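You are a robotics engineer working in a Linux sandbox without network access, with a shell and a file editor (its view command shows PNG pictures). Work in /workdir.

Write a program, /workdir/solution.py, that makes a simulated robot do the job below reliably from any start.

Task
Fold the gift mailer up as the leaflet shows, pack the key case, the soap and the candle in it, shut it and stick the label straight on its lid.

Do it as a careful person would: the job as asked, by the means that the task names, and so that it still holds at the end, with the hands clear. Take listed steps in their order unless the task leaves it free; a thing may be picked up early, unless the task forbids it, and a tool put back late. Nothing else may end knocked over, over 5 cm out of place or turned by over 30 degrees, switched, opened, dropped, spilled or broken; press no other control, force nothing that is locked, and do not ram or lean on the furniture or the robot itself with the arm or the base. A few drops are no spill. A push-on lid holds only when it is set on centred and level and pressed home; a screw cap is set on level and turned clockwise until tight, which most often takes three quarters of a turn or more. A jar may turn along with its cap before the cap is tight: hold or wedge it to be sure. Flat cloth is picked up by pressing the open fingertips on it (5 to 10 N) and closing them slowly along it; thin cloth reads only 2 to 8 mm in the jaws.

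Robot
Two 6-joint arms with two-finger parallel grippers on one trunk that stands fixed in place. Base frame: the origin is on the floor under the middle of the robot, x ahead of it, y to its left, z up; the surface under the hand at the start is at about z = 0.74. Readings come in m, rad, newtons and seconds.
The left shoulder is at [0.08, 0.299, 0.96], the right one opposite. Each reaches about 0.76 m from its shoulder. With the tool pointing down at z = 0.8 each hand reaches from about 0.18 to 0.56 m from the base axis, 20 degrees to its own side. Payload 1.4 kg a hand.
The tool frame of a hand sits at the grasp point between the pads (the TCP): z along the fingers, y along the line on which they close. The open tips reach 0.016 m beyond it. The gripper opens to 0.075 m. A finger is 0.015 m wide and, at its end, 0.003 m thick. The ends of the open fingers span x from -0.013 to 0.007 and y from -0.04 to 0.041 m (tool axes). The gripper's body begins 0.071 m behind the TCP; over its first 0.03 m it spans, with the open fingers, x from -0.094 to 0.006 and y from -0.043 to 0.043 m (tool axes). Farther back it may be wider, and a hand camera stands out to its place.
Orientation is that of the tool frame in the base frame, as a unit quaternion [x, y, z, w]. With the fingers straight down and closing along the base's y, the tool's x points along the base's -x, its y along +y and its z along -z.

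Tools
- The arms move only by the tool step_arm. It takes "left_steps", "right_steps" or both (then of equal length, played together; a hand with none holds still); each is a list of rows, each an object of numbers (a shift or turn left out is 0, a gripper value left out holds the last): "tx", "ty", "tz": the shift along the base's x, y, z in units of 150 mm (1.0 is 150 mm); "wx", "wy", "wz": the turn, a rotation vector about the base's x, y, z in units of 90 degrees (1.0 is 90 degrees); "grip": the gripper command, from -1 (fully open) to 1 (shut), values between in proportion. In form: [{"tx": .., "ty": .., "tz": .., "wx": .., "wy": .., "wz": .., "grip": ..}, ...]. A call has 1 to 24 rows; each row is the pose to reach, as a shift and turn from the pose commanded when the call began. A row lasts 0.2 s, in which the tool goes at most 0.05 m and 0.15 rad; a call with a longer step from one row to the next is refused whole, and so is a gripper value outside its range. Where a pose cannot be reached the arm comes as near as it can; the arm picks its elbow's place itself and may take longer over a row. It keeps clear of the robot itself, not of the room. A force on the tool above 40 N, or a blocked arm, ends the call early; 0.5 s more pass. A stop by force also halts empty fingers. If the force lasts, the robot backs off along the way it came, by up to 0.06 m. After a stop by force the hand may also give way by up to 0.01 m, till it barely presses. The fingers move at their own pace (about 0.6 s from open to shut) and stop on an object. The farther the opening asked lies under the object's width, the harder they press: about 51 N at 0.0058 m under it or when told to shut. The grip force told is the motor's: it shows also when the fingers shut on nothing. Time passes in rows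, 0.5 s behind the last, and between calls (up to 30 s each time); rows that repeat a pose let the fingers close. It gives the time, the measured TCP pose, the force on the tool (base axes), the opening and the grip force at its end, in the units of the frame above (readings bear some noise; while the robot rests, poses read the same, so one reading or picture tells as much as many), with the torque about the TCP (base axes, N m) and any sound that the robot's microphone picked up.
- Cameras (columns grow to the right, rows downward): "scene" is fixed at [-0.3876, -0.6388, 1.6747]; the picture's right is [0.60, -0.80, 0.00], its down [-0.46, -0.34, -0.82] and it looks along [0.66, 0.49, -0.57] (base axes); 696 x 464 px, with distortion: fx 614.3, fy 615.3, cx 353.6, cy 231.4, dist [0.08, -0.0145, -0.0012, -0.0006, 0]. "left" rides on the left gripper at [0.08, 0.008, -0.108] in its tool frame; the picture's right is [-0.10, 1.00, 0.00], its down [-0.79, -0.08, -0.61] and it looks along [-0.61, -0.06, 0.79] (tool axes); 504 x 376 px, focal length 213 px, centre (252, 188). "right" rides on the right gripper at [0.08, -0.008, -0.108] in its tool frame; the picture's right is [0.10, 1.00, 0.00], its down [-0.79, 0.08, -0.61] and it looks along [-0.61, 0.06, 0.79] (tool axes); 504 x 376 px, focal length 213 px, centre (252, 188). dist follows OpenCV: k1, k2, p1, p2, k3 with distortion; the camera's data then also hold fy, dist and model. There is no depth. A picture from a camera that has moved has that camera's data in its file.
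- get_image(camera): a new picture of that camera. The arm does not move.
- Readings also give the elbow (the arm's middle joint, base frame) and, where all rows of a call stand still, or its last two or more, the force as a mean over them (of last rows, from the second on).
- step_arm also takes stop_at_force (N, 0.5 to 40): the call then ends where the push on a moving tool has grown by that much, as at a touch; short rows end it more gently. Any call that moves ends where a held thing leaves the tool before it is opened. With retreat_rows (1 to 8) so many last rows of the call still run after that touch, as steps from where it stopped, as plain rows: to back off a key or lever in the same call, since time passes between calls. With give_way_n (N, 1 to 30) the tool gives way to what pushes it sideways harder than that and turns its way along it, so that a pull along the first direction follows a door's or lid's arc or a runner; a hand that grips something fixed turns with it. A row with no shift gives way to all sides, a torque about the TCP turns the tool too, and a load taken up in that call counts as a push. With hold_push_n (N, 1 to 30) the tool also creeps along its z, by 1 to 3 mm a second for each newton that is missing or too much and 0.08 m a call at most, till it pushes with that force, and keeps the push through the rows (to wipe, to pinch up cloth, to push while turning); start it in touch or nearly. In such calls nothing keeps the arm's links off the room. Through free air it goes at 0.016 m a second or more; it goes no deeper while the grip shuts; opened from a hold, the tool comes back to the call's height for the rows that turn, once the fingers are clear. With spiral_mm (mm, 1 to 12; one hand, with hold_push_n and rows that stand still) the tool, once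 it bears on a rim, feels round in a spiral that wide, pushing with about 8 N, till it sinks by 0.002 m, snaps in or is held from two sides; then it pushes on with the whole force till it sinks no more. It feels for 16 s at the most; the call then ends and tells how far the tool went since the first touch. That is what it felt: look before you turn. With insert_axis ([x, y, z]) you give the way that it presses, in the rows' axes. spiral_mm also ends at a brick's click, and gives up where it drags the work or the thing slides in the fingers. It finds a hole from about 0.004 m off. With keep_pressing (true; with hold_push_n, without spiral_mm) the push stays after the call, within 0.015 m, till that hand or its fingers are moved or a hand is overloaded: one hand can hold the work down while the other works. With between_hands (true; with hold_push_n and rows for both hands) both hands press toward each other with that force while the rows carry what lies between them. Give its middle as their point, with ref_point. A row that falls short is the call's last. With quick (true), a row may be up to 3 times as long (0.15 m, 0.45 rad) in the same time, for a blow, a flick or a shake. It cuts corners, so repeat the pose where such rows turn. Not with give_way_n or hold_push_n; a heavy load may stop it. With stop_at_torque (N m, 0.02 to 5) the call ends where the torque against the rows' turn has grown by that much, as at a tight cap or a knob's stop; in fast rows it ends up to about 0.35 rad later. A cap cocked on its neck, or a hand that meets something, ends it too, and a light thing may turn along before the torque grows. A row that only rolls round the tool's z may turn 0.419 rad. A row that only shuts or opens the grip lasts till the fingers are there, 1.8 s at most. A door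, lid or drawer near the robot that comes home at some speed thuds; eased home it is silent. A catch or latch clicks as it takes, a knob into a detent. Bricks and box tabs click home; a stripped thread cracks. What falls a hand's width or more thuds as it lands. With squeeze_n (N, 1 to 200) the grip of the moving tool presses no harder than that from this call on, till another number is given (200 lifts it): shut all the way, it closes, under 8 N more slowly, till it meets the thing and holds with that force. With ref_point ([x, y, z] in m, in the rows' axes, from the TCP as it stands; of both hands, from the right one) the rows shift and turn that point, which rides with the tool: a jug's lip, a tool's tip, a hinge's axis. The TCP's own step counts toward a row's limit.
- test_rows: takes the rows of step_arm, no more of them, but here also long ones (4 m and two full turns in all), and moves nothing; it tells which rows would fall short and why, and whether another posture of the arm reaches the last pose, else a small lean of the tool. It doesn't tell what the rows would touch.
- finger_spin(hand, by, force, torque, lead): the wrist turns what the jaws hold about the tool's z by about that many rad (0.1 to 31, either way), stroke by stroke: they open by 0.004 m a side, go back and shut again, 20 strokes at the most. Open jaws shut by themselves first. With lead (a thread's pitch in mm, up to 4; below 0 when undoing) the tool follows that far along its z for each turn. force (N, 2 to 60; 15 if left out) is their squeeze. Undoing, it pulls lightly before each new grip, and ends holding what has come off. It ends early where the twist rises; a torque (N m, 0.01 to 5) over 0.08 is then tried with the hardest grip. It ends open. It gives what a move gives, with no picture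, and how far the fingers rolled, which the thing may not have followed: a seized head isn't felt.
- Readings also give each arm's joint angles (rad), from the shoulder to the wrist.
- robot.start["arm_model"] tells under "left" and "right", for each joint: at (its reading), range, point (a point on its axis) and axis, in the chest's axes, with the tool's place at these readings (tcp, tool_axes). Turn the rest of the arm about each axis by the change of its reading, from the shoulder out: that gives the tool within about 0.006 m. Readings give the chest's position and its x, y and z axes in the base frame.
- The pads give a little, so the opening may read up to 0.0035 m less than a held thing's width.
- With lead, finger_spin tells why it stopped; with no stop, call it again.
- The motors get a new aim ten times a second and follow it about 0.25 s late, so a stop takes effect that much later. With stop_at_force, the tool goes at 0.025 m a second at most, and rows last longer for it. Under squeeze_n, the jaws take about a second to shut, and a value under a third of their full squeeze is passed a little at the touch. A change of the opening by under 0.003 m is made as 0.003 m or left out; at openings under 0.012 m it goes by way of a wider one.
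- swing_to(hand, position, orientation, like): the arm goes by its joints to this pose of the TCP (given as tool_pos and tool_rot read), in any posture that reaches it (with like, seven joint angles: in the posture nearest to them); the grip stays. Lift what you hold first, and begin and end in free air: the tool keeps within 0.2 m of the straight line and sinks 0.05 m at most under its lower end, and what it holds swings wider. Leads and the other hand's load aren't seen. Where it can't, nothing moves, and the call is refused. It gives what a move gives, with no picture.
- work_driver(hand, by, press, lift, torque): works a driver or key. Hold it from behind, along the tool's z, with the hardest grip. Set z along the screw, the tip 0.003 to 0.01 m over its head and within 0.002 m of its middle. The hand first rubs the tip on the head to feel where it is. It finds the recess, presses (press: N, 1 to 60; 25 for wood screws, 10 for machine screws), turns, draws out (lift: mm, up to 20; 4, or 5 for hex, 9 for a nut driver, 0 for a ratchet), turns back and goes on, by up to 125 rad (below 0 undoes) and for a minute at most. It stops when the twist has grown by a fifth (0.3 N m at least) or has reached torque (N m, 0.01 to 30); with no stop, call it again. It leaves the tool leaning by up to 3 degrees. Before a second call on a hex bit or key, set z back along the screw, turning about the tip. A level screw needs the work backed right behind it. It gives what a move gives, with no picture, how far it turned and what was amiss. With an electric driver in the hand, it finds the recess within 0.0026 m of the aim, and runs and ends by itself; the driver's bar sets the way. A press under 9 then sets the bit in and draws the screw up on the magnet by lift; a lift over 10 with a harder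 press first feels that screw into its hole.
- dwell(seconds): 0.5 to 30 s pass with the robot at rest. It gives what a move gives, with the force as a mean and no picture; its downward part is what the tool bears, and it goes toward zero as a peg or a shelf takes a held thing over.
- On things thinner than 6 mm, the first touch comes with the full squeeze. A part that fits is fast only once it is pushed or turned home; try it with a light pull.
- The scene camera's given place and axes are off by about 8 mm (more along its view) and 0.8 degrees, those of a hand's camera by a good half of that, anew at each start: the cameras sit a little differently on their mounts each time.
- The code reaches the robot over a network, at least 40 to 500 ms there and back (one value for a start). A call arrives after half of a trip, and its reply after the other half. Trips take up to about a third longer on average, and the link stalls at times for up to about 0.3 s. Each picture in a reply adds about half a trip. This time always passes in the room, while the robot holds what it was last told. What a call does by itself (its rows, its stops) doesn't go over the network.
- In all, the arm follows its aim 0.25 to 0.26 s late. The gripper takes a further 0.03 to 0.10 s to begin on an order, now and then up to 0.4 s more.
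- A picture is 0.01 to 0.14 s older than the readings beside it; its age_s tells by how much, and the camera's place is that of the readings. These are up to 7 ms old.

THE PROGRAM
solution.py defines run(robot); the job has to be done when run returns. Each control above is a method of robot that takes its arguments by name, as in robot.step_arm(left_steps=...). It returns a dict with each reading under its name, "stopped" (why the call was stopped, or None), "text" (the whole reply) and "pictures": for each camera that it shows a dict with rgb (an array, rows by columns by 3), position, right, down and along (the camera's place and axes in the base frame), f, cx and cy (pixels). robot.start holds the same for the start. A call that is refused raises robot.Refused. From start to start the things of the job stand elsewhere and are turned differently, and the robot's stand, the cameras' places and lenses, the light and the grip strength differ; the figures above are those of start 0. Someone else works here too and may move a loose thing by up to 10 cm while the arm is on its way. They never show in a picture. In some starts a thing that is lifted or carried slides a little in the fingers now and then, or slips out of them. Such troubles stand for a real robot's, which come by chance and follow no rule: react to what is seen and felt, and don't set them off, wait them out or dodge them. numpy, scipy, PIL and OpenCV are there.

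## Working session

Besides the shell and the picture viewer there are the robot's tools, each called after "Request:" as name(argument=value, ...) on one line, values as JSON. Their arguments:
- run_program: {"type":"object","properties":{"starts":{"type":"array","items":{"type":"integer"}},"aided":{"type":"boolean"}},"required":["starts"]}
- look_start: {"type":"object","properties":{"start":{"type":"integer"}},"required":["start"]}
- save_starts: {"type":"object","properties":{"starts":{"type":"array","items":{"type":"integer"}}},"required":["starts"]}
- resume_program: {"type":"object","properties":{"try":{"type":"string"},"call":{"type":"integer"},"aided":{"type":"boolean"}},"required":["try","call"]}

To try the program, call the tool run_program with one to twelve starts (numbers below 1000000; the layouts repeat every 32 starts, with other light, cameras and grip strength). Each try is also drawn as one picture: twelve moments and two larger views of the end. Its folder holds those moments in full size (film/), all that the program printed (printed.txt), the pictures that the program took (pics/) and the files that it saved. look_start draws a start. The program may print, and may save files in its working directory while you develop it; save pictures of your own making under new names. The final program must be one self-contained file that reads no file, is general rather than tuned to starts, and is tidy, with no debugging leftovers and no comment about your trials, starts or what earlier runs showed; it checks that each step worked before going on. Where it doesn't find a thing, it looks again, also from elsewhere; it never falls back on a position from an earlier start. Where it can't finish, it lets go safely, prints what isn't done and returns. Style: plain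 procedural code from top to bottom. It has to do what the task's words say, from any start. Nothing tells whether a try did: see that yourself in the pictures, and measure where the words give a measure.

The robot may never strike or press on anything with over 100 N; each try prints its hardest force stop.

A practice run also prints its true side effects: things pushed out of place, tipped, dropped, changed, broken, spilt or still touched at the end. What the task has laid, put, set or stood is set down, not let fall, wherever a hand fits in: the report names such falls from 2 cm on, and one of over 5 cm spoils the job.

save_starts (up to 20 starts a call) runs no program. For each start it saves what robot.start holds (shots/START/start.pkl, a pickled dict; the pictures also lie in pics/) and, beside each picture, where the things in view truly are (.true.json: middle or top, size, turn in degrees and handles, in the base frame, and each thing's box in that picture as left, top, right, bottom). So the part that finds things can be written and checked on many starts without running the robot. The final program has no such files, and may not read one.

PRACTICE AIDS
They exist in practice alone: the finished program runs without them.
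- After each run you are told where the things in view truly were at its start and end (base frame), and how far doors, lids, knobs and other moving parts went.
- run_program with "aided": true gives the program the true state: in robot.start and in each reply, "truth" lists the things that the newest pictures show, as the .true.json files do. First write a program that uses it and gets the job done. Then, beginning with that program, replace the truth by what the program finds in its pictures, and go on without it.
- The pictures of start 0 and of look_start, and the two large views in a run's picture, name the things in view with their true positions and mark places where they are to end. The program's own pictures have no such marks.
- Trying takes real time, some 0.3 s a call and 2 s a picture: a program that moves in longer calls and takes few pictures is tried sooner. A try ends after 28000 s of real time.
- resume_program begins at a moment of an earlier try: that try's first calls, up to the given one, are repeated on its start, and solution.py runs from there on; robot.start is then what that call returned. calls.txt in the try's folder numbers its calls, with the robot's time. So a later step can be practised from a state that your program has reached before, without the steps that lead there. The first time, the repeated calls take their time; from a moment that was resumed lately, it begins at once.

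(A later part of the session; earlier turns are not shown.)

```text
truly, at the end (base frame, m): label middle [0.453, 0.112, 0.81], turned -67.0 degrees; gift mailer left wall top middle [0.408, 0.208, 0.81], turned to 92.4 degrees (shut 90.0, open 0.0); gift mailer left outer wall middle [0.407, 0.211, 0.776], turned to 89.6 degrees (shut 90.0, open 0.0); gift mailer left inner wall middle [0.41, 0.204, 0.777], turned to 87.0 degrees (shut 90.0, open 0.0); cream table lamp middle [0.46, -0.7, 0.777], turned -90.0 degrees; gift mailer lid middle [0.442, 0.13, 0.808], turned to 91.5 degrees (shut 90.0, open 0.0); label feeder middle [0.531, -0.251, 0.777], turned -118.0 degrees; gift mailer front wall middle [0.395, 0.109, 0.776], turned to 89.3 degrees (shut 90.0, open 0.0); gift mailer tuck flap middle [0.397, 0.11, 0.775], turned to 88.1 degrees (shut 90.0, open 0.0)
truly, parts that move: gift mailer left inner wall turns from 90 (shut) to 0 (open) degrees: -0 at the start, -2.1 to 111.4 on the way, 87 at the end; gift mailer left wall top turns from 90 (shut) to 0 (open) degrees: -0 at the start, -2 to 94.6 on the way, 92.4 at the end; gift mailer left outer wall turns from 90 (shut) to 0 (open) degrees: -0 at the start, -1.4 to 91.5 on the way, 89.6 at the end; gift mailer left back ear turns from 90 (shut) to 0 (open) degrees: 0 at the start, -69.7 to 172 on the way, 89.4 at the end; gift mailer left front ear turns from 90 (shut) to 0 (open) degrees: -0 at the start, -0 to 172 on the way, 89.5 at the end; gift mailer left lid wing turns from 90 (shut) to 0 (open) degrees: 0 at the start, -1.1 to 172 on the way, 102.6 at the end; gift mailer back wall turns from 90 (shut) to 0 (open) degrees: -0 at the start, -0 to 97.5 on the way, 91.1 at the end; gift mailer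 front wall turns from 90 (shut) to 0 (open) degrees: 0 at the start, -9.6 to 89.6 on the way, 89.3 at the end
7 leaflet 0.704 survey [0 0 -0|0 -0 -0] 
label (0.41, -0.33, 6, 0) 0.50 -0.23
key 0 key 48 soa 46 is 0.38 0.09 -71 R 0 210,47 -20: z1 lag20 is 0.37 0.09 -86 miss 11 -5
flap 2.0 lifted [1 -2 -2|0 0 0] 
wall 2.7 NOFIT 108 handed [2 -3 -1|0 0 0] 
book [1 -3 -1|-0 -0 -0] 
wing 2.1 <-6 98? 28> creased [-0 -2 -1|0 0 0] lbe=-36 li=-4
laid [1 -2 2|-0 1 0] fr=87 ba=79 li=-4 rbe=-18/-38
MARK laid 138
<172> <172> 19@102 18@102 ears [1 -2 1|-0 0 0] lfe=98 fr=86 ba=93 li=-0/-4 rbe=-18/-37
<92 44 11> <90 93 64> STOP 167 stopped in row 7 (left hand):  <90 69 109> HEARD click <90 80 100> <84 85> rolled [2 -1 1|2 -0 -0] lfe=89 li=85/93 fr=86 ba=89/93 li=-1/-5 rbe=-18/-35
MARK rolled 185
slid [0 -2 0|0 0 0] lfe=89 li=85/93 lo=90 lt=94/87 fr=87 ba=89/93 li=-1/-5
<172> <170> 17@98 20@98 ears [1 -2 1|1 0 0] lfe=89 li=85/93 lo=90 lt=94/87 fr=87 ba=89/92 li=-1/-4 rbe=96 rfe=98
<91 46 11> <90 99 55> STOP 222 stopped in row 5 (right hand): STOP 223 stopped in row 5 (right hand): <90 70 107> HEARD click <90 80 100> <87 89?> NOFIT 239 rolled [0 -2 2|2 0 0] lfe=89 li=85/93 lo=90 lt=94/87 fr=89 ba=89 li=-2 rfe=90 ri=85/93
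MARK rolled2 241
NOFIT 244 slid [-2 -1 2|2 0 -0] lfe=89 li=85/93 lo=90 lt=94/87 fr=89 ba=89 li=-2 rfe=90 ri=85/93
soa 45 packed True {tip 20 -7 -124 z11 tilt 0 box -0 1 -1} key 48 packed True {tip 18 -5 -107 z28 tilt 0 box -3 2 -0} can 52 packed True {tip 21 -9 -89 z46 tilt 0 box -1 1 -57} MARK packed 314
slid [1 -2 1|2 0 0] li=86/93 lo=90 lt=94/87 fr=89 ba=89 li=-3 ro=90 rt=94/87
<172 -2 90> 5.7 pinched [2 -1 0|0 -0 0] lt=93/87 fr=89/86 ba=90 li=-2 ro=90 rt=93/87 ri=86/93 rw=172
<172 -3 90?> 6.0 MARK wings 341
<90 1 115> <42 115 103 104> <60 110 103 103> <67 106 103 103> <63 107> <92 88> shut [?] li=87/93 lw=103 lo=90 lt=92/87 fr=89 ba=91 li=92 ro=90 rt=92/87 ri=87/93 rw=103 tu=88
MARK shut 377
NOFIT 385 turned 0.440 0.136 -65 [?] li=87/93 lw=103 lo=90 lt=92/87 fr=89 ba=91 li=92 ro=90 rt=92/87 ri=87/93 rw=103 tu=88
(55, 1, 0) [-1.  1.] pinch (array([ 2.,  2., 12.]), 0, 0, [0.815, 0.84]) [ -0. -24.   8.] [3. 0. 0.]
NOFIT 397 hover 0.84 [-3.  3.  1.] NOFIT 426 seen 3 2 end (array([ 1.,  1., -1.]), 0, 3, [0.808, 0.812]) [ 157. -158.  128.] [ 0. -0.  0.]
The mailer is folded, packed, shut and labelled.

start 7: the program ran to its end; ended at 874 s after 419 calls; force stops 0; side effects: none; picture: runs/062_start7/film.png
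truly, at the start (base frame, m): gift mailer middle [0.425, 0.04, 0.741], turned -83.0 degrees; key case middle [0.408, 0.523, 0.748], turned -42.0 degrees; gift mailer inside top [0.429, 0.04, 0.743], turned -83.0 degrees; soap middle [0.423, 0.375, 0.748], turned 59.0 degrees; candle middle [0.671, 0.258, 0.749], turned 16.0 degrees; label middle [0.389, -0.262, 0.815], turned -114.0 degrees; gift mailer right front ear middle [0.354, -0.077, 0.741], turned to -0.0 degrees (shut 90.0, open 0.0); gift mailer front wall middle [0.34, 0.029, 0.741], turned to 0.0 degrees (shut 90.0, open 0.0); gift mailer left inner wall middle [0.401, 0.236, 0.741], turned to -0.0 degrees (shut 90.0, open 0.0); gift mailer left wall top middle [0.405, 0.199, 0.741], turned to -0.0 degrees (shut 90.0, open 0.0); gift mailer right outer wall middle [0.44, -0.082, 0.741], turned to -0.0 degrees (shut 90.0, open 0.0); gift mailer right wall top middle [0.444, -0.12, 0.741], turned to -0.0 degrees (shut 90.0, open 0.0); gift mailer right inner wall middle [0.449, -0.157, 0.741], turned to -0.0 degrees (shut 90.0, open 0.0); gift mailer left outer wall middle [0.41, 0.162, 0.741], turned to -0.0 degrees (shut 90.0, open 0.0); gift mailer left front ear middle [0.328, 0.136, 0.741], turned to -0.0 degrees (shut 90.0, open 0.0); label feeder middle [0.424, -0.278, 0.777], turned -114.0 degrees
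truly, at the end (base frame, m): label middle [0.453, 0.082, 0.81], turned -61.0 degrees; label feeder middle [0.424, -0.278, 0.777], turned -114.0 degrees; gift mailer left wall top middle [0.399, 0.175, 0.811], turned to 89.0 degrees (shut 90.0, open 0.0); gift mailer left outer wall middle [0.397, 0.178, 0.776], turned to 89.6 degrees (shut 90.0, open 0.0); gift mailer left inner wall middle [0.401, 0.171, 0.777], turned to 90.4 degrees (shut 90.0, open 0.0); cream table lamp middle [0.51, -0.7, 0.777], turned -90.0 degrees
truly, parts that move: gift mailer right front ear turns from 90 (shut) to 0 (open) degrees: -0 at the start, -0 to 170.5 on the way, 89.5 at the end; gift mailer front wall turns from 90 (shut) to 0 (open) degrees: 0 at the start, -8.3 to 89.6 on the way, 89.3 at the end; gift mailer left inner wall turns from 90 (shut) to 0 (open) degrees: -0 at the start, -2.6 to 110.6 on the way, 90.4 at the end; gift mailer left wall top turns from 90 (shut) to 0 (open) degrees: -0 at the start, -2.4 to 91.2 on the way, 89 at the end; gift mailer right outer wall turns from 90 (shut) to 0 (open) degrees: -0 at the start, -1.4 to 90.6 on the way, 89.6 at the end; gift mailer right wall top turns from 90 (shut) to 0 (open) degrees: -0 at the start, -0 to 95.6 on the way, 91.7 at the end; gift mailer right inner wall turns from 90 (shut) to 0 (open) degrees: -0 at the start, -0 to 110 on the way, 87.7 at the end; gift mailer left outer wall turns from 90 (shut) to 0 (open) degrees: -0 at the start, -1.4 to 91.8 on the way, 89.6 at the end
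7 leaflet 0.760 survey [0 0 -0|0 -0 -0] 
label (0.41, -0.33, 6, 0) 0.38 -0.27
soa 45 can 52 is 0.42 0.03 -84 flap 2.2 lifted [-3 -2 -5|-0 0 -0] 
wall 2.5 NOFIT 89 handed [-2 -2 -3|0 0 -0] 
book [-4 0 -2|-0 -0 -0] 
wing 2.2 <-4 96? 25> creased [-3 1 -3|-0 -0 -0] fr=-3 lbe=-33/-36 li=-3
laid [-4 -5 2|-0 1 -0] fr=85 ba=78 rbe=-17/-33 li=-3
MARK laid 119
<172> <172> 15@104 14@104 ears [-4 -4 1|0 0 -0] lfe=98 fr=85 ba=93/96 rbe=-17/-33 li=1/-5
<92 42 11> <90 88 65> STOP 147 stopped in row 8 (left hand):  <90 69 107> HEARD click <90 80 100> <82 88> rolled [-2 -4 1|2 0 -0] lfe=89 fr=86 ba=89/94 rbe=-18/-33 li=-0/-5
MARK rolled 165
slid [-4 -4 1|2 0 0] lfe=89 li=88/93 lo=90 lt=91/87 fr=86 ba=89/94 lbe=89 li=-1/-5
<170> <172> 20@98 18@104 ears [-4 -3 3|3 0 -0] lfe=89 li=88/93 lo=90 lt=91/87 fr=86 ba=89/93 lbe=89 rfe=97 li=-1/-4
<91 51 11> <90 95 60> STOP 202 stopped in row 8 (right hand): <90 70 106> HEARD click <90 84 96> <84 89?> rolled [-3 -3 4|4 0 -0] lfe=89 li=89/93 lo=90 lt=91/87 fr=89/84 ba=89/93 lbe=89 rfe=89 li=-1/-4
MARK rolled2 225
slid [-6 0 3|4 -0 -0] lfe=89 li=89/93 lo=90 lt=91/87 ri=86/93 fr=89/84 ba=89/93 rfe=89
soa 45 packed True {tip 20 -5 -125 z11 tilt 0 box 3 2 2} key 48 packed True {tip 14 1 -108 z28 tilt 0 box -5 -1 1} can 53 packed True {tip 15 -1 -89 z46 tilt 0 box -1 -1 22} MARK packed 300
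slid [-4 -3 3|3 0 -0] li=90/93 lo=90 lt=90/87 ri=87/93 fr=89/85 ba=89/93 ro=90 rt=93/87 li=-1
<172 -2 89?> 5.8 pinched [-4 -4 1|1 -0 -0] lt=90 ri=87/93 fr=89/85 ba=90 ro=90 rt=92/87 rw=172 li=-2/-5
<172 -1 90?> 5.8 MARK wings 329
<90 2 115> <46 115 103 103> <59 114 103 103> <66 110 103 103> <61 108> <92 88> shut [-4 -3 0|-0 0 0] li=90 lo=90 lt=89 ri=88/93 fr=89 ro=90 rt=92/87 rw=103 li=92 lw=103
MARK shut 365
turned 0.435 0.094 -61 [?] li=90 lo=90 lt=89 ri=88/93 fr=89 ba=91 ro=90 rt=92/87 rw=103 li=92 lw=103 tu=88
(55, 1, 0) [2. 3.] pinch (array([-2.,  1., 12.]), -1, 0, [0.815, 0.84]) [ -1. -23.   9.] [ 4. -2.  2.]
hover 0.84 [-4.  4.  1.] seen 3 2 end (array([-2.,  2., -1.]), -1, 3, [0.808, 0.812]) [ 151. -164.  129.] [-1. -0.  0.]
The mailer is folded, packed, shut and labelled.

start 8: the program ran to its end; ended at 170 s after 86 calls; force stops 0; side effects: none; picture: runs/062_start8/film.png
truly, at the start (base frame, m): gift mailer middle [0.481, 0.203, 0.741], turned 95.0 degrees; key case middle [0.345, 0.467, 0.748], turned -170.0 degrees; gift mailer inside top [0.477, 0.203, 0.743], turned 95.0 degrees; soap middle [0.332, 0.374, 0.748], turned 135.0 degrees; candle middle [0.479, 0.528, 0.749], turned -120.0 degrees; label middle [0.429, -0.271, 0.815], turned -112.0 degrees; gift mailer left lid wing middle [0.321, 0.086, 0.741], turned to 0.0 degrees (shut 90.0, open 0.0); gift mailer right lid wing middle [0.302, 0.289, 0.741], turned to 0.0 degrees (shut 90.0, open 0.0); gift mailer left back ear middle [0.407, 0.088, 0.741], turned to 0.0 degrees (shut 90.0, open 0.0); gift mailer tuck flap middle [0.231, 0.18, 0.741], turned to -0.0 degrees (shut 90.0, open 0.0); gift mailer lid middle [0.311, 0.187, 0.741], turned to -0.0 degrees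 (shut 90.0, open 0.0); gift mailer right back ear middle [0.386, 0.303, 0.741], turned to 0.0 degrees (shut 90.0, open 0.0); gift mailer back wall middle [0.395, 0.195, 0.741], turned to -0.0 degrees (shut 90.0, open 0.0); gift mailer left wall top middle [0.496, 0.043, 0.741], turned to -0.0 degrees (shut 90.0, open 0.0); gift mailer left inner wall middle [0.499, 0.007, 0.741], turned to -0.0 degrees (shut 90.0, open 0.0); gift mailer right inner wall middle [0.462, 0.4, 0.741], turned to -0.0 degrees (shut 90.0, open 0.0)
truly, at the end (base frame, m): gift mailer middle [0.427, 0.097, 0.741], turned 172.0 degrees; key case middle [0.345, 0.467, 0.748], turned -170.0 degrees; soap middle [0.346, 0.565, 0.748], turned -137.0 degrees; candle middle [0.479, 0.528, 0.749], turned -120.0 degrees; label middle [0.429, -0.271, 0.815], turned -112.0 degrees; label feeder middle [0.464, -0.285, 0.777], turned -112.0 degrees; gift mailer right front ear middle [0.332, 0.196, 0.742], turned to 1.2 degrees (shut 90.0, open 0.0); cream table lamp middle [0.46, -0.7, 0.777], turned -90.0 degrees; gift mailer right inner wall middle [0.231, 0.125, 0.743], turned to -0.0 degrees (shut 90.0, open 0.0); gift mailer right wall top middle [0.268, 0.12, 0.742], turned to 0.4 degrees (shut 90.0, open 0.0); gift mailer tuck flap middle [0.391, -0.151, 0.742], turned to 0.0 degrees (shut 90.0, open 0.0); gift mailer front wall middle [0.439, 0.182, 0.742], turned to 0.1 degrees (shut 90.0, open 0.0); gift mailer right outer wall middle [0.305, 0.115, 0.742], turned to 0.5 degrees (shut 90.0, open 0.0)
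truly, parts that move: gift mailer left lid wing turns from 90 (shut) to 0 (open) degrees: 0 at the start, 0 to 0.1 on the way, 0 at the end; gift mailer right lid wing turns from 90 (shut) to 0 (open) degrees: 0 at the start, 0 to 0.1 on the way, 0.1 at the end; gift mailer left back ear turns from 90 (shut) to 0 (open) degrees: 0 at the start, 0 to 0.1 on the way, 0.1 at the end; gift mailer tuck flap turns from 90 (shut) to 0 (open) degrees: -0 at the start, -0 to 0.1 on the way, 0 at the end; gift mailer lid turns from 90 (shut) to 0 (open) degrees: -0 at the start, -0 to -0 on the way, -0 at the end; gift mailer right back ear turns from 90 (shut) to 0 (open) degrees: 0 at the start, 0 to 0.1 on the way, 0.1 at the end; gift mailer back wall turns from 90 (shut) to 0 (open) degrees: -0 at the start, -0.1 to -0 on the way, 0 at the end; gift mailer left wall top turns from 90 (shut) to 0 (open) degrees: -0 at the start, -0 to -0 on the way, -0 at the end
7 leaflet 0.720 survey [-0 0 -0|0 0 0] 
label (0.41, -0.33, 6, 0) 0.42 -0.27
soa 45 is 0.48 0.20 95 R 0 -210,-47 -55: z1 lag17 is 0.48 0.20 94 miss 147 -54
L 0 132,-85 -15: z2 lag6 is 0.50 0.15 80 miss 4 -0
L 0 160,-50 90: z1 lag10 SHORT 79  row 2 (row 2: the arm would meet the other arm; short by 0.01 m and 0.0 ra
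Stopped because it found no way there; nothing moved.  Not done: folding the mailer, packing the gifts, shutting the lid, sticking the label on.
[('fold_box', 1296), ('take_blank', 1045), ('turn_blank', 954), ('push_round', 932)] 79
SHORT 80  row 1 (row 1: the arm would meet the other arm; short by 0.022 m and 0.0 r
SHORT 81  row 1 (row 1: the arm would meet the other arm; short by 0.037 m and 0.087

start 12: the program ran to its end; ended at 833 s after 495 calls; force stops 0; side effects: none; picture: runs/062_start12/film.png
truly, at the start (base frame, m): gift mailer middle [0.516, 0.061, 0.741], turned 56.0 degrees; key case middle [0.411, 0.34, 0.748], turned 39.0 degrees; gift mailer inside top [0.512, 0.063, 0.743], turned 56.0 degrees; soap middle [0.561, 0.443, 0.748], turned 36.0 degrees; candle middle [0.638, 0.348, 0.749], turned -111.0 degrees; label middle [0.511, -0.317, 0.815], turned -113.0 degrees; gift mailer left lid wing middle [0.318, 0.071, 0.741], turned to 0.0 degrees (shut 90.0, open 0.0); gift mailer left back ear middle [0.385, 0.019, 0.741], turned to 0.0 degrees (shut 90.0, open 0.0); gift mailer left inner wall middle [0.405, -0.103, 0.741], turned to -0.0 degrees (shut 90.0, open 0.0); gift mailer left wall top middle [0.425, -0.072, 0.741], turned to -0.0 degrees (shut 90.0, open 0.0); gift mailer left outer wall middle [0.447, -0.041, 0.741], turned to -0.0 degrees (shut 90.0, open 0.0); gift mailer lid middle [0.375, 0.156, 0.741], turned to -0.0 degrees (shut 90.0, open 0.0); gift mailer back wall middle [0.444, 0.109, 0.741], turned to -0.0 degrees (shut 90.0, open 0.0); gift mailer left front ear middle [0.525, -0.076, 0.741], turned to -0.0 degrees (shut 90.0, open 0.0); gift mailer tuck flap middle [0.308, 0.202, 0.741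], turned to -0.0 degrees (shut 90.0, open 0.0); gift mailer front wall middle [0.587, 0.013, 0.741], turned to 0.0 degrees (shut 90.0, open 0.0)
truly, at the end (base frame, m): label middle [0.444, 0.038, 0.81], turned -60.0 degrees; gift mailer left wall top middle [0.39, 0.129, 0.811], turned to 88.4 degrees (shut 90.0, open 0.0); label feeder middle [0.546, -0.332, 0.777], turned -114.0 degrees; gift mailer left outer wall middle [0.389, 0.132, 0.776], turned to 89.6 degrees (shut 90.0, open 0.0)
truly, parts that move: gift mailer left lid wing turns from 90 (shut) to 0 (open) degrees: 0 at the start, -1.3 to 172 on the way, 102.3 at the end; gift mailer left back ear turns from 90 (shut) to 0 (open) degrees: 0 at the start, -70.9 to 171.9 on the way, 89.4 at the end; gift mailer left inner wall turns from 90 (shut) to 0 (open) degrees: -0 at the start, -2.2 to 111.3 on the way, 90.9 at the end; gift mailer left wall top turns from 90 (shut) to 0 (open) degrees: -0 at the start, -2 to 90.9 on the way, 88.4 at the end; gift mailer left outer wall turns from 90 (shut) to 0 (open) degrees: -0 at the start, -1.5 to 91.8 on the way, 89.6 at the end; gift mailer lid turns from 90 (shut) to 0 (open) degrees: -0 at the start, -20.6 to 91.5 on the way, 91.5 at the end; gift mailer back wall turns from 90 (shut) to 0 (open) degrees: -0 at the start, -1.4 to 96.2 on the way, 91.1 at the end; gift mailer left front ear turns from 90 (shut) to 0 (open) degrees: -0 at the start, -0 to 172 on the way, 89.4 at the end
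7 leaflet 0.788 survey [?] 
label (0.41, -0.33, 6, 0) 0.51 -0.32
can 52 key 48 is 0.51 0.06 56 R -90 -210,-47 -20: z2 lag27 is 0.47 0.04 41 miss 18 -5
R -90 -160,-50 -20: z2 lag16 is 0.45 0.04 26 miss 15 -5
R -90 -60,-120 -30: z3 lag10 is 0.40 0.09 -4 miss 3 -0
L 90 -72,245 -20: z2 lag24 is 0.42 0.08 -21 miss 4 -2
R 0 132,-85 -45: z1 lag13 is 0.38 0.13 -60 miss 8 -6
R 0 210,47 -25: z1 lag39 is 0.32 0.11 -83 miss 7 -2
flap 1.9 lifted [4 3 2|0 -0 0] 
wall 2.6 NOFIT 166 handed [3 3 2|0 -0 0] 
book [4 2 1|-0 -0 -0] 
wing 2.2 <-2 96? 25> creased [5 1 3|0 0 0] li=-4 lbe=-38/-30
laid [-0 4 1|-0 1 0] li=-4 ba=79 rbe=-19/-30 fr=85
MARK laid 197
<172> <172> 18@98 19@98 ears [0 5 0|-0 0 0] li=-1/-5 ba=93 rbe=-19/-30 lfe=97 fr=85
<92 46 11> <90 88 67> STOP 225 stopped in row 8 (left hand):  <90 69 109> HEARD click <90 80 101> <82 85> rolled [2 5 1|2 0 -0] li=-2 ba=89/94 lt=91/87 rbe=-19/-30 lfe=90 fr=86
MARK rolled 243
slid [0 4 1|2 0 0] li=-2 ba=89/93 lbe=90 li=89/93 lo=90 lt=91/87 lfe=90 fr=86
<172> <170> 16@100 10@104 ears [0 5 2|2 0 0] li=-2 ba=89/92 li=89/93 lo=90 lt=91/87 rbe=95 lfe=90 fr=86 rfe=96
<91 48 11> <90 97 57> <90 71 103> <90 70 105> <85 89?> <90 70 110> <85 89?> <90 70 110> <85 89?> HEARD click rolled [-0 6 3|4 0 0] li=-2 ba=89 li=89/93 lo=90 lt=90/87 lfe=89 fr=89/84 ri=85/93 rfe=90
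MARK rolled2 308
slid [2 3 2|3 0 0] ba=89 li=89/93 lo=90 lt=90/87 lfe=89 fr=89/85 ri=85/93 rfe=90
soa 45 packed True {tip 24 -10 -125 z11 tilt 0 box 3 -2 0} key 48 packed True {tip 22 -6 -108 z28 tilt 0 box -2 1 1} can 52 packed True {tip 24 -7 -90 z46 tilt 0 box 1 -1 57} MARK packed 381
slid [0 5 1|3 0 0] li=-3 ba=89 li=90/93 lo=90 lt=90 fr=89/85 ri=86/93 ro=90 rt=93/86
<172 -3 89?> 5.8 pinched [-4 7 0|2 -0 -1] li=-3 rw=172 ba=90 lt=89 fr=89/86 ri=87/93 ro=90 rt=93/86
<172 -4 90> 7.0 MARK wings 408
<90 2 115> <43 115 102 103> <55 113 102 103> <65 106 102 103> <59 108> <92 88> shut [1 5 0|-0 0 -0] li=92 tu=88 rw=103 ba=91 li=91 lw=102 lo=90 lt=88 fr=89 ri=87/93 ro=90 rt=92/86
MARK shut 444
turned 0.429 0.058 -58 [?] li=92 tu=88 rw=103 ba=91 li=91 lw=102 lo=90 lt=88 fr=89 ri=87/93 ro=90 rt=92/86
(55, 1, 0) [-1.  3.] pinch (array([-2.,  8., 12.]), -1, 0, [0.815, 0.84]) [  0. -24.   9.] [ 3. -1.  0.]
hover 0.80 [-3.  6.  1.] seen 2 2 end (array([ 5.,  1., -1.]), -1, 3, [0.808, 0.812]) [ 146. -173.  127.] [ 1.  1. -1.]
The mailer is folded, packed, shut and labelled.

start 14: the program ran to its end; ended at 864 s after 454 calls; force stops 0; side effects: none; picture: runs/062_start14/film.png
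truly, at the start (base frame, m): gift mailer middle [0.403, -0.046, 0.741], turned -108.0 degrees; key case middle [0.521, 0.32, 0.748], turned -33.0 degrees; gift mailer inside top [0.407, -0.048, 0.743], turned -108.0 degrees; soap middle [0.334, 0.28, 0.748], turned 174.0 degrees; candle middle [0.573, 0.096, 0.749], turned 165.0 degrees; label middle [0.491, -0.334, 0.815], turned -66.0 degrees; gift mailer right front ear middle [0.289, -0.122, 0.741], turned to -0.0 degrees (shut 90.0, open 0.0); gift mailer right outer wall middle [0.365, -0.163, 0.741], turned to -0.0 degrees (shut 90.0, open 0.0); gift mailer right wall top middle [0.353, -0.199, 0.741], turned to -0.0 degrees (shut 90.0, open 0.0); gift mailer front wall middle [0.321, -0.02, 0.741], turned to 0.0 degrees (shut 90.0, open 0.0); gift mailer right inner wall middle [0.341, -0.234, 0.741], turned to -0.0 degrees (shut 90.0, open 0.0); gift mailer right back ear middle [0.45, -0.175, 0.741], turned to 0.0 degrees (shut 90.0, open 0.0); gift mailer back wall middle [0.485, -0.073, 0.741], turned to -0.0 degrees (shut 90.0, open 0.0); gift mailer left front ear middle [0.356, 0.082, 0.741], turned to -0.0 degrees (shut 90.0, open 0.0); gift mailer left outer wall middle [0.441, 0.071, 0.741], turned to -0.0 degrees (shut 90.0, open 0.0); gift mailer right lid wing middle [0.532, -0.196, 0.741], turned to 0.0 degrees (shut 90.0, open 0.0)
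truly, at the end (base frame, m): label middle [0.436, 0.046, 0.81], turned -61.0 degrees; label feeder middle [0.526, -0.319, 0.777], turned -66.0 degrees
truly, parts that move: gift mailer right front ear turns from 90 (shut) to 0 (open) degrees: -0 at the start, -0 to 172 on the way, 89.5 at the end; gift mailer right outer wall turns from 90 (shut) to 0 (open) degrees: -0 at the start, -1.4 to 90.6 on the way, 89.6 at the end; gift mailer right wall top turns from 90 (shut) to 0 (open) degrees: -0 at the start, -0 to 97.7 on the way, 92.3 at the end; gift mailer front wall turns from 90 (shut) to 0 (open) degrees: 0 at the start, -9.2 to 89.6 on the way, 89.3 at the end; gift mailer right inner wall turns from 90 (shut) to 0 (open) degrees: -0 at the start, -0 to 109.8 on the way, 87.1 at the end; gift mailer right back ear turns from 90 (shut) to 0 (open) degrees: 0 at the start, -38.6 to 171.9 on the way, 89.6 at the end; gift mailer back wall turns from 90 (shut) to 0 (open) degrees: -0 at the start, -0.1 to 96.6 on the way, 91.1 at the end; gift mailer left front ear turns from 90 (shut) to 0 (open) degrees: -0 at the start, -0 to 172 on the way, 89.5 at the end
7 leaflet 0.776 survey [0 -0 -0|-0 -0 0] 
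label (0.41, -0.33, 6, 0) 0.50 -0.34
key 47 soa 46 can 52 is 0.41 -0.05 -108 L 0 -210,47 20: z1 lag17 is 0.38 -0.05 -89 miss 6 -1
flap 2.0 lifted [-4 0 -2|-0 0 0] 
wall 2.6 NOFIT 113 handed [-2 1 -1|-0 0 0] 
book [-1 1 -0|-0 0 -0] 
wing 2.0 <-3 97? 25> creased [-3 -2 1|-1 0 -0] lbe=-39 li=-6
laid [-2 -2 1|0 1 0] rbe=-19/-39 fr=85 ba=80 li=-6
MARK laid 143
<172> <171> 19@100 23@98 ears [-3 -1 1|0 0 0] rbe=-19/-39 fr=85 ba=93 lfe=98 li=-2/-6
<91 45 11> <90 89 65> STOP 171 stopped in row 7 (left hand):  <90 70 107> HEARD click <90 80 100> <82 86> rolled [0 -1 1|2 -0 0] rbe=-19/-38 fr=86 ba=89/93 lfe=89 li=-4
MARK rolled 191
slid [-3 -1 1|1 0 0] fr=86 ba=89/93 lbe=89 lfe=89 li=89/93 lo=90 lt=91/87 li=-4
<172> <172> 21@100 17@102 ears [-3 -1 1|1 0 0] rbe=97 rfe=98 fr=86 ba=89/92 lfe=89 li=89/93 lo=90 lt=90/87 li=-4
<91 45 11> <90 98 56> <90 72 100> <90 71 103> <85 89?> HEARD click <90 80 100> <85 89?> rolled [-1 -0 3|3 0 0] rfe=90 ri=86/93 fr=89/85 ba=89 lfe=89 li=89/93 lo=90 lt=90/86 li=-4
MARK rolled2 255
slid [-1 1 2|2 -0 0] rfe=90 ri=86/93 fr=89/85 ba=89 lfe=89 li=89/93 lo=90 lt=90/86 li=-4
soa 46 packed True {tip 22 -4 -125 z11 tilt 0 box 2 2 -1} key 0 key 47 packed True {tip 15 2 -107 z28 tilt 0 box -10 1 1} can 52 packed True {tip 23 -4 -88 z46 tilt 0 box 1 2 9} MARK packed 335
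slid [-2 -0 2|2 0 0] ro=90 rt=93/87 fr=89 ba=89 li=90/93 lt=90/86 li=-4
<172 -4 91> 5.8 pinched [-1 1 1|1 -1 0] ri=86/93 ro=90 rt=93/87 fr=89/86 ba=90 lt=89/86 li=-4 rw=172
<172 -4 90?> 5.5 MARK wings 364
<90 0 115> <45 115 103 103> <57 113 103 103> <65 108 103 103> <59 108> <92 88> shut [-1 -2 0|0 0 0] ri=87/93 ro=90 rt=92/87 fr=89 lbe=90 li=91 lw=103 lo=90 lt=89 li=92 tu=88 rw=103
MARK shut 400
turned 0.433 0.061 -61 [?] ri=87/93 ro=90 rt=92/87 fr=89 ba=91 li=91 lw=102 lo=90 lt=89 li=92 tu=88 rw=103
(55, -1, 0) [1. 1.] pinch (array([-1.,  5., 12.]), 1, 0, [0.815, 0.839]) [  1. -25.   9.] [2. 2. 1.]
hover 0.82 [-0.  4.  0.] seen 1 2 end (array([-2., -0., -1.]), 0, 3, [0.808, 0.812]) [ 149. -171.  128.] [ 1.  1. -1.]
The mailer is folded, packed, shut and labelled.

start 16: the program ran to its end; ended at 192 s after 98 calls; force stops 0; side effects: gift box back is still touched; picture: runs/062_start16/film.png
truly, at the start (base frame, m): gift mailer middle [0.463, -0.096, 0.741], turned 30.0 degrees; key case middle [0.395, 0.369, 0.748], turned 85.0 degrees; gift mailer inside top [0.461, -0.093, 0.743], turned 30.0 degrees; soap middle [0.601, 0.339, 0.748], turned 111.0 degrees; candle middle [0.446, 0.258, 0.749], turned -54.0 degrees; label middle [0.383, -0.355, 0.815], turned -90.0 degrees; gift mailer left back ear middle [0.327, -0.078, 0.741], turned to 0.0 degrees (shut 90.0, open 0.0); gift mailer tuck flap middle [0.336, 0.121, 0.741], turned to -0.0 degrees (shut 90.0, open 0.0); gift mailer left wall top middle [0.324, -0.177, 0.741], turned to -0.0 degrees (shut 90.0, open 0.0); gift mailer left outer wall middle [0.357, -0.158, 0.741], turned to -0.0 degrees (shut 90.0, open 0.0); gift mailer left inner wall middle [0.292, -0.196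, 0.741], turned to -0.0 degrees (shut 90.0, open 0.0); gift mailer lid middle [0.377, 0.051, 0.741], turned to -0.0 degrees (shut 90.0, open 0.0); gift mailer left lid wing middle [0.289, -0.001, 0.741], turned to 0.0 degrees (shut 90.0, open 0.0); gift mailer right lid wing middle [0.465, 0.102, 0.741], turned to 0.0 degrees (shut 90.0, open 0.0); gift mailer left front ear middle [0.413, -0.223, 0.741], turned to -0.0 degrees (shut 90.0, open 0.0); gift mailer back wall middle [0.419, -0.022, 0.741], turned to -0.0 degrees (shut 90.0, open 0.0)
truly, at the end (base frame, m): gift mailer middle [0.345, 0.043, 0.742], turned -64.0 degrees; key case middle [0.396, 0.451, 0.748], turned 24.0 degrees; gift mailer inside top [0.349, 0.045, 0.743], turned -64.0 degrees; soap middle [0.507, 0.51, 0.748], turned -156.0 degrees; label middle [0.383, -0.355, 0.815], turned -90.0 degrees; gift mailer back wall middle [0.422, 0.082, 0.741], turned to 0.0 degrees (shut 90.0, open 0.0); gift mailer right back ear middle [0.469, -0.015, 0.742], turned to 0.1 degrees (shut 90.0, open 0.0); gift mailer lid middle [0.498, 0.119, 0.742], turned to 0.0 degrees (shut 90.0, open 0.0); gift mailer right lid wing middle [0.543, 0.027, 0.742], turned to 0.0 degrees (shut 90.0, open 0.0); gift mailer left back ear middle [0.373, 0.177, 0.742], turned to 0.1 degrees (shut 90.0, open 0.0); gift mailer right outer wall middle [0.4, -0.067, 0.742], turned to 0.0 degrees (shut 90.0, open 0.0); gift mailer left lid wing middle [0.451, 0.211, 0.742], turned to 0.1 degrees (shut 90.0, open 0.0); gift mailer left outer wall middle [0.29, 0.153, 0.742], turned to 0.0 degrees (shut 90.0, open 0.0); gift mailer right wall top middle [0.417, -0.101, 0.742], turned to -0.0 degrees (shut 90.0, open 0.0);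 gift mailer front wall middle [0.268, 0.005, 0.742], turned to -0.0 degrees (shut 90.0, open 0.0); gift mailer tuck flap middle [0.57, 0.155, 0.742], turned to -0.0 degrees (shut 90.0, open 0.0)
truly, parts that move: gift mailer left back ear turns from 90 (shut) to 0 (open) degrees: 0 at the start, 0 to 0.1 on the way, 0.1 at the end; gift mailer tuck flap turns from 90 (shut) to 0 (open) degrees: -0 at the start, -0 to -0 on the way, -0 at the end; gift mailer left wall top turns from 90 (shut) to 0 (open) degrees: -0 at the start, -0 to -0 on the way, -0 at the end; gift mailer left outer wall turns from 90 (shut) to 0 (open) degrees: -0 at the start, -0 to -0 on the way, 0 at the end; gift mailer left inner wall turns from 90 (shut) to 0 (open) degrees: -0 at the start, -0 to -0 on the way, -0 at the end; gift mailer lid turns from 90 (shut) to 0 (open) degrees: -0 at the start, -0 to -0 on the way, 0 at the end; gift mailer left lid wing turns from 90 (shut) to 0 (open) degrees: 0 at the start, 0 to 0.1 on the way, 0.1 at the end; gift mailer right lid wing turns from 90 (shut) to 0 (open) degrees: 0 at the start, 0 to 0 on the way, 0 at the end
7 leaflet 0.720 survey [0 0 -0|0 -0 -0] 
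label (0.41, -0.33, 6, 0) 0.38 -0.35
key 47 soa 45 can 52 is 0.46 -0.09 31 L -90 -72,245 -55: z1 lag9 is 0.39 -0.01 -20 miss 21 -4
R 0 132,-85 -50: z1 lag12 SHORT 94  row 2 (row 2: the arm would meet the other arm; short by 0.011 m and 0.0 r
Stopped because it found no way there; nothing moved.  Not done: folding the mailer, packing the gifts, shutting the lid, sticking the label on.
[('fold_box', 1296), ('take_blank', 1045), ('turn_blank', 954), ('push_round', 932)] 94
The left hand could not be drawn back: the left hand cannot reach [0.4 0.1 0.9].
SHORT 95  row 1 (row 1: the arm would meet the other arm; short by 0.022 m and 0.0 r

start 22: the program ran to its end; ended at 738 s after 424 calls; force stops 0; side effects: none; picture: runs/062_start22/film.png
truly, at the start (base frame, m): gift mailer middle [0.424, -0.115, 0.741], turned -84.0 degrees; key case middle [0.311, 0.151, 0.748], turned -135.0 degrees; gift mailer inside top [0.428, -0.115, 0.743], turned -84.0 degrees; soap middle [0.307, 0.279, 0.748], turned -88.0 degrees; candle middle [0.451, 0.224, 0.749], turned -50.0 degrees; label middle [0.447, -0.43, 0.815], turned -99.0 degrees; label feeder middle [0.484, -0.436, 0.777], turned -99.0 degrees; gift mailer left front ear middle [0.329, -0.016, 0.741], turned to -0.0 degrees (shut 90.0, open 0.0); gift mailer left inner wall middle [0.405, 0.082, 0.741], turned to -0.0 degrees (shut 90.0, open 0.0); gift mailer left wall top middle [0.408, 0.045, 0.741], turned to -0.0 degrees (shut 90.0, open 0.0); gift mailer left outer wall middle [0.412, 0.007, 0.741], turned to -0.0 degrees (shut 90.0, open 0.0); gift mailer right inner wall middle [0.443, -0.312, 0.741], turned to -0.0 degrees (shut 90.0, open 0.0); gift mailer front wall middle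 [0.339, -0.123, 0.741], turned to 0.0 degrees (shut 90.0, open 0.0); gift mailer right wall top middle [0.439, -0.275, 0.741], turned to -0.0 degrees (shut 90.0, open 0.0); gift mailer left back ear middle [0.498, 0.0, 0.741], turned to 0.0 degrees (shut 90.0, open 0.0); gift mailer right front ear middle [0.35, -0.231, 0.741], turned to -0.0 degrees (shut 90.0, open 0.0)
truly, at the end (base frame, m): label middle [0.443, 0.039, 0.81], turned -63.0 degrees; label feeder middle [0.484, -0.436, 0.777], turned -99.0 degrees; gift mailer left wall top middle [0.392, 0.132, 0.81], turned to 91.3 degrees (shut 90.0, open 0.0); gift mailer left outer wall middle [0.391, 0.135, 0.776], turned to 89.6 degrees (shut 90.0, open 0.0); gift mailer left inner wall middle [0.394, 0.128, 0.777], turned to 88.1 degrees (shut 90.0, open 0.0)
truly, parts that move: gift mailer left front ear turns from 90 (shut) to 0 (open) degrees: -0 at the start, -0 to 172 on the way, 89.5 at the end; gift mailer left inner wall turns from 90 (shut) to 0 (open) degrees: -0 at the start, -2.5 to 109.5 on the way, 88.1 at the end; gift mailer left wall top turns from 90 (shut) to 0 (open) degrees: -0 at the start, -2.3 to 93.6 on the way, 91.3 at the end; gift mailer left outer wall turns from 90 (shut) to 0 (open) degrees: -0 at the start, -1.8 to 91.6 on the way, 89.6 at the end; gift mailer right inner wall turns from 90 (shut) to 0 (open) degrees: -0 at the start, -0 to 100.8 on the way, 87 at the end; gift mailer front wall turns from 90 (shut) to 0 (open) degrees: 0 at the start, -9.1 to 89.6 on the way, 89.3 at the end; gift mailer right wall top turns from 90 (shut) to 0 (open) degrees: -0 at the start, -0 to 96.4 on the way, 92.4 at the end; gift mailer left back ear turns from 90 (shut) to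 0 (open) degrees: 0 at the start, -69.5 to 172 on the way, 89.5 at the end
7 leaflet 0.724 survey [-0 0 -0|0 0 0] 
label (0.41, -0.33, 6, 0) 0.45 -0.43
soa 45 can 52 key 0 key 47 is 0.42 -0.12 -84 flap 1.9 lifted [-4 2 -4|0 -0 0] 
wall 2.5 NOFIT 104 handed [-1 -1 -1|0 -0 -0] 
book [-1 0 -1|-1 -0 -0] 
wing 1.9 <-3 95? 26> creased [-2 -0 -1|-0 -0 0] li=-3 lbe=-36
laid [-1 -3 2|-0 0 0] fr=86 ba=79 li=-3 rbe=-18/-37
MARK laid 134
<172> <172> 16@98 19@100 ears [-2 -2 1|0 0 0] fr=86 ba=93 lfe=97 rbe=-18/-36
<92 44 11> <90 92 62> STOP 162 stopped in row 8 (left hand):  <90 70 108> HEARD click <90 80 100> <83 88> rolled [-1 -2 1|2 -0 0] fr=86 ba=89/94 lfe=90 rbe=-18/-35
MARK rolled 180
slid [-2 -3 1|1 -0 1] fr=86 ba=89/93 lbe=89 lfe=90 li=86/93 lo=90 lt=93/87
<172> <171> 19@98 15@100 ears [-2 -2 2|2 0 1] fr=86 rfe=97 ba=89/92 lbe=89 lfe=90 li=86/93 lo=90 lt=93/87 rbe=96
<91 51 11> <90 96 59> STOP 218 stopped in row 9 (right hand): <90 79 100> HEARD click <90 80 100> <86 89?> rolled [-0 -1 3|3 0 1] fr=89/85 rfe=90 ri=85/93 rt=94/87 ba=89 lfe=89 li=86/93 lo=90 lt=93/87
MARK rolled2 234
slid [-3 1 3|3 0 0] fr=89/85 rfe=90 ri=85/93 ba=89 lfe=89 li=86/93 lo=90 lt=93/87
soa 45 packed True {tip 19 -3 -125 z11 tilt 0 box 0 2 -0} key 47 packed True {tip 16 -0 -106 z28 tilt 0 box -3 0 0} can 52 packed True {tip 22 -5 -87 z46 tilt 0 box 1 1 -42} MARK packed 307
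slid [-1 -1 3|3 0 0] fr=89/85 ro=90 rt=94/87 ba=89 li=87/93 lt=93/87
<172 -2 90> 6.5 pinched [-1 -1 1|1 -0 0] fr=89/85 ri=86/93 ro=90 rt=93/87 ba=90 lt=92/87 rw=172
<172 -0 90?> 5.6 MARK wings 336
<90 4 115> <41 115 103 104> <59 110 103 103> <66 107 102 103> <61 107> <92 88> shut [-1 -1 0|-0 -0 0] fr=89 ri=87/93 ro=90 rt=92/87 ba=91 li=92 li=88/93 lw=102 lo=90 lt=91/87 rw=103 tu=88
MARK shut 372
NOFIT 380 turned 0.433 0.056 -62 [?] fr=89 ri=87/93 ro=90 rt=92/87 ba=91 li=92 li=88/93 lw=102 lo=90 lt=91/87 rw=103 tu=88
(55, 1, 0) [3. 0.] pinch (array([-4.,  6., 12.]), 1, 0, [0.815, 0.84]) [  1. -23.   9.] [-3.  2.  6.]
hover 0.80 [-6.  6.  2.] NOFIT 421 seen 1 2 end (array([-2.,  3., -1.]), 0, 3, [0.808, 0.812]) [ 154. -160.  129.] [ 1.  1. -0.]
The mailer is folded, packed, shut and labelled.

start 25: the program ran to its end; ended at 941 s after 451 calls; force stops 0; side effects: none; picture: runs/062_start25/film.png
truly, at the start (base frame, m): gift mailer middle [0.392, 0.065, 0.741], turned -148.0 degrees; key case middle [0.42, 0.372, 0.748], turned -119.0 degrees; gift mailer inside top [0.394, 0.061, 0.743], turned -148.0 degrees; soap middle [0.493, 0.497, 0.748], turned 45.0 degrees; candle middle [0.508, 0.273, 0.749], turned 72.0 degrees; label middle [0.269, -0.258, 0.815], turned -89.0 degrees; label feeder middle [0.307, -0.257, 0.777], turned -89.0 degrees; gift mailer left front ear middle [0.437, 0.194, 0.741], turned to -0.0 degrees (shut 90.0, open 0.0); gift mailer front wall middle [0.346, 0.137, 0.741], turned to 0.0 degrees (shut 90.0, open 0.0); gift mailer right lid wing middle [0.396, -0.134, 0.741], turned to 0.0 degrees (shut 90.0, open 0.0); gift mailer left outer wall middle [0.496, 0.13, 0.741], turned to -0.0 degrees (shut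 90.0, open 0.0); gift mailer left wall top middle [0.528, 0.151, 0.741], turned to -0.0 degrees (shut 90.0, open 0.0); gift mailer left inner wall middle [0.559, 0.17, 0.741], turned to -0.0 degrees (shut 90.0, open 0.0); gift mailer right back ear middle [0.346, -0.064, 0.741], turned to 0.0 degrees (shut 90.0, open 0.0); gift mailer tuck flap middle [0.526, -0.148, 0.741], turned to -0.0 degrees (shut 90.0, open 0.0); cream table lamp middle [0.46, -0.7, 0.777], turned -90.0 degrees
truly, at the end (base frame, m): gift mailer middle [0.443, 0.093, 0.741], turned -64.0 degrees; label middle [0.452, 0.076, 0.81], turned -65.0 degrees; label feeder middle [0.307, -0.257, 0.777], turned -89.0 degrees; gift mailer left wall top middle [0.406, 0.17, 0.811], turned to 86.6 degrees (shut 90.0, open 0.0); cream table lamp middle [0.46, -0.7, 0.777], turned -90.0 degrees; gift mailer left outer wall middle [0.405, 0.173, 0.776], turned to 89.6 degrees (shut 90.0, open 0.0); gift mailer left inner wall middle [0.408, 0.167, 0.777], turned to 92.8 degrees (shut 90.0, open 0.0)
truly, parts that move: gift mailer left front ear turns from 90 (shut) to 0 (open) degrees: -0 at the start, -0 to 172 on the way, 89.5 at the end; gift mailer front wall turns from 90 (shut) to 0 (open) degrees: 0 at the start, -10.4 to 91.1 on the way, 87.8 at the end; gift mailer right lid wing turns from 90 (shut) to 0 (open) degrees: 0 at the start, 0 to 172 on the way, 103.1 at the end; gift mailer left outer wall turns from 90 (shut) to 0 (open) degrees: -0 at the start, -1.4 to 91.5 on the way, 89.6 at the end; gift mailer left wall top turns from 90 (shut) to 0 (open) degrees: -0 at the start, -1.9 to 94.1 on the way, 86.6 at the end; gift mailer left inner wall turns from 90 (shut) to 0 (open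) degrees: -0 at the start, -2.1 to 110.9 on the way, 92.8 at the end; gift mailer right back ear turns from 90 (shut) to 0 (open) degrees: 0 at the start, -38.1 to 172 on the way, 89.5 at the end; gift mailer tuck flap turns from 90 (shut) to 0 (open) degrees: -0 at the start, -0 to 114.6 on the way, 87.7 at the end
7 leaflet 0.684 survey [0 0 -0|0 -0 -0] 
label None 0.27 -0.26
key 47 can 52 is 0.39 0.06 -148 L -90 -210,47 55: z-0 lag39 is 0.34 0.09 -99 miss 6 -6
flap 1.9 lifted [-0 -0 -1|0 0 -0] 
wall 2.6 NOFIT 98 handed [1 -1 0|0 0 -0] 
book [0 -1 -1|-0 0 -0] 
wing 2.2 <-5 98? 27> creased [-1 -1 -1|0 0 -0] lbe=-38 li=-5
laid [-1 -1 2|0 1 -0] fr=86 ba=79 rbe=-18/-38 li=-5
MARK laid 129
<172> <172> 21@100 20@102 ears [-1 -0 1|0 0 -1] fr=86 lfe=98 ba=93 rbe=-18/-37 li=-1/-5
<92 41 11> <90 92 63> STOP 157 stopped in row 8 (left hand):  <90 69 108> HEARD click <90 80 100> <83 86> rolled [0 -0 1|1 -0 -0] fr=86 lfe=90 ba=89/93 rbe=-18/-36 li=-2/-5 li=85/93
MARK rolled 174
slid [-1 -1 0|0 -0 0] fr=86 lfe=90 ba=89/93 lbe=90 lo=90 lt=94/87 li=-2 li=85/93
<172> <172> 18@100 16@102 ears [-1 0 1|1 0 -0] fr=87 lfe=90 ba=89/92 lbe=90 lo=90 lt=94/87 rfe=98/95 li=-2 li=86/93
<91 48 11> <90 99 57> <90 70 105> <90 70 106> <86 89?> <90 70 110> <86 89?> <90 71 109> <86 89?> SHORT 229  row 1 (row 1: the arm can't take that pose from this posture; short by 0.0
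HEARD click STOP 242 stopped in row 4 (right hand): NOFIT 245 rolled [10 2 8|3 -3 -1] fr=89 lfe=89 ba=89/92 lbe=90 lo=90 lt=93/87 rbe=90 rfe=90 li=-3 li=86/93
MARK rolled2 246
NOFIT 250 slid [7 -2 7|3 -3 -3] fr=88 lfe=89 ba=89/92 lo=90 lt=93/87 rbe=90 rfe=90 li=-3 li=86/93
soa 45 packed True {tip 20 -4 -124 z11 tilt 0 box -1 2 1} key 47 packed True {tip 16 -3 -106 z28 tilt 0 box -6 2 2} can 0 can 52 packed True {tip 19 -5 -89 z46 tilt 0 box -1 3 87} MARK packed 329
slid [-3 -2 -0|0 0 -0] fr=87 ba=89 lt=93/87 rfe=90 ro=50/90 li=-4 ri=68/93 li=87/93
<6 3 90> 0.0 <172 2 91> 5.8 NOFIT 357 pinched [-1 1 0|0 0 -0] fr=88 rw=172 ba=91 rbe=90 rfe=90 ro=52/90 rt=42/87 ri=68/93
<172 2 91?> 5.8 MARK wings 366
<90 5 115> <48 111 103 103> <59 110 103 103> <67 107 103 103> <61 106> <92 88> shut [1 1 -0|-0 0 0] fr=87 lfe=89 rw=103 lo=90 lt=87 rfe=90 ro=42/89 rt=41/87 li=92 tu=88 lw=102 ri=67/93 li=93
MARK shut 402
NOFIT 410 turned 0.436 0.094 -65 [5 1 -0|0 0 -0] fr=90 rw=103 lo=90 lt=87 rfe=90 ro=43/88 rt=41/87 li=92 tu=88 ri=67/93 li=93
(77, -1, -30) [-1. -1.] pinch (array([ 1.,  7., 15.]), -1, 0, [0.815, 0.845]) [ -1. -19.   9.] [ 4. -0.  0.]
NOFIT 425 hover 0.89 [3. 3. 0.] NOFIT 448 seen 2 2 end (array([-1.,  2., -1.]), -2, 3, [0.808, 0.812]) [ 156. -164.  128.] [0. 1. 0.]
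The mailer is folded, packed, shut and labelled.
```

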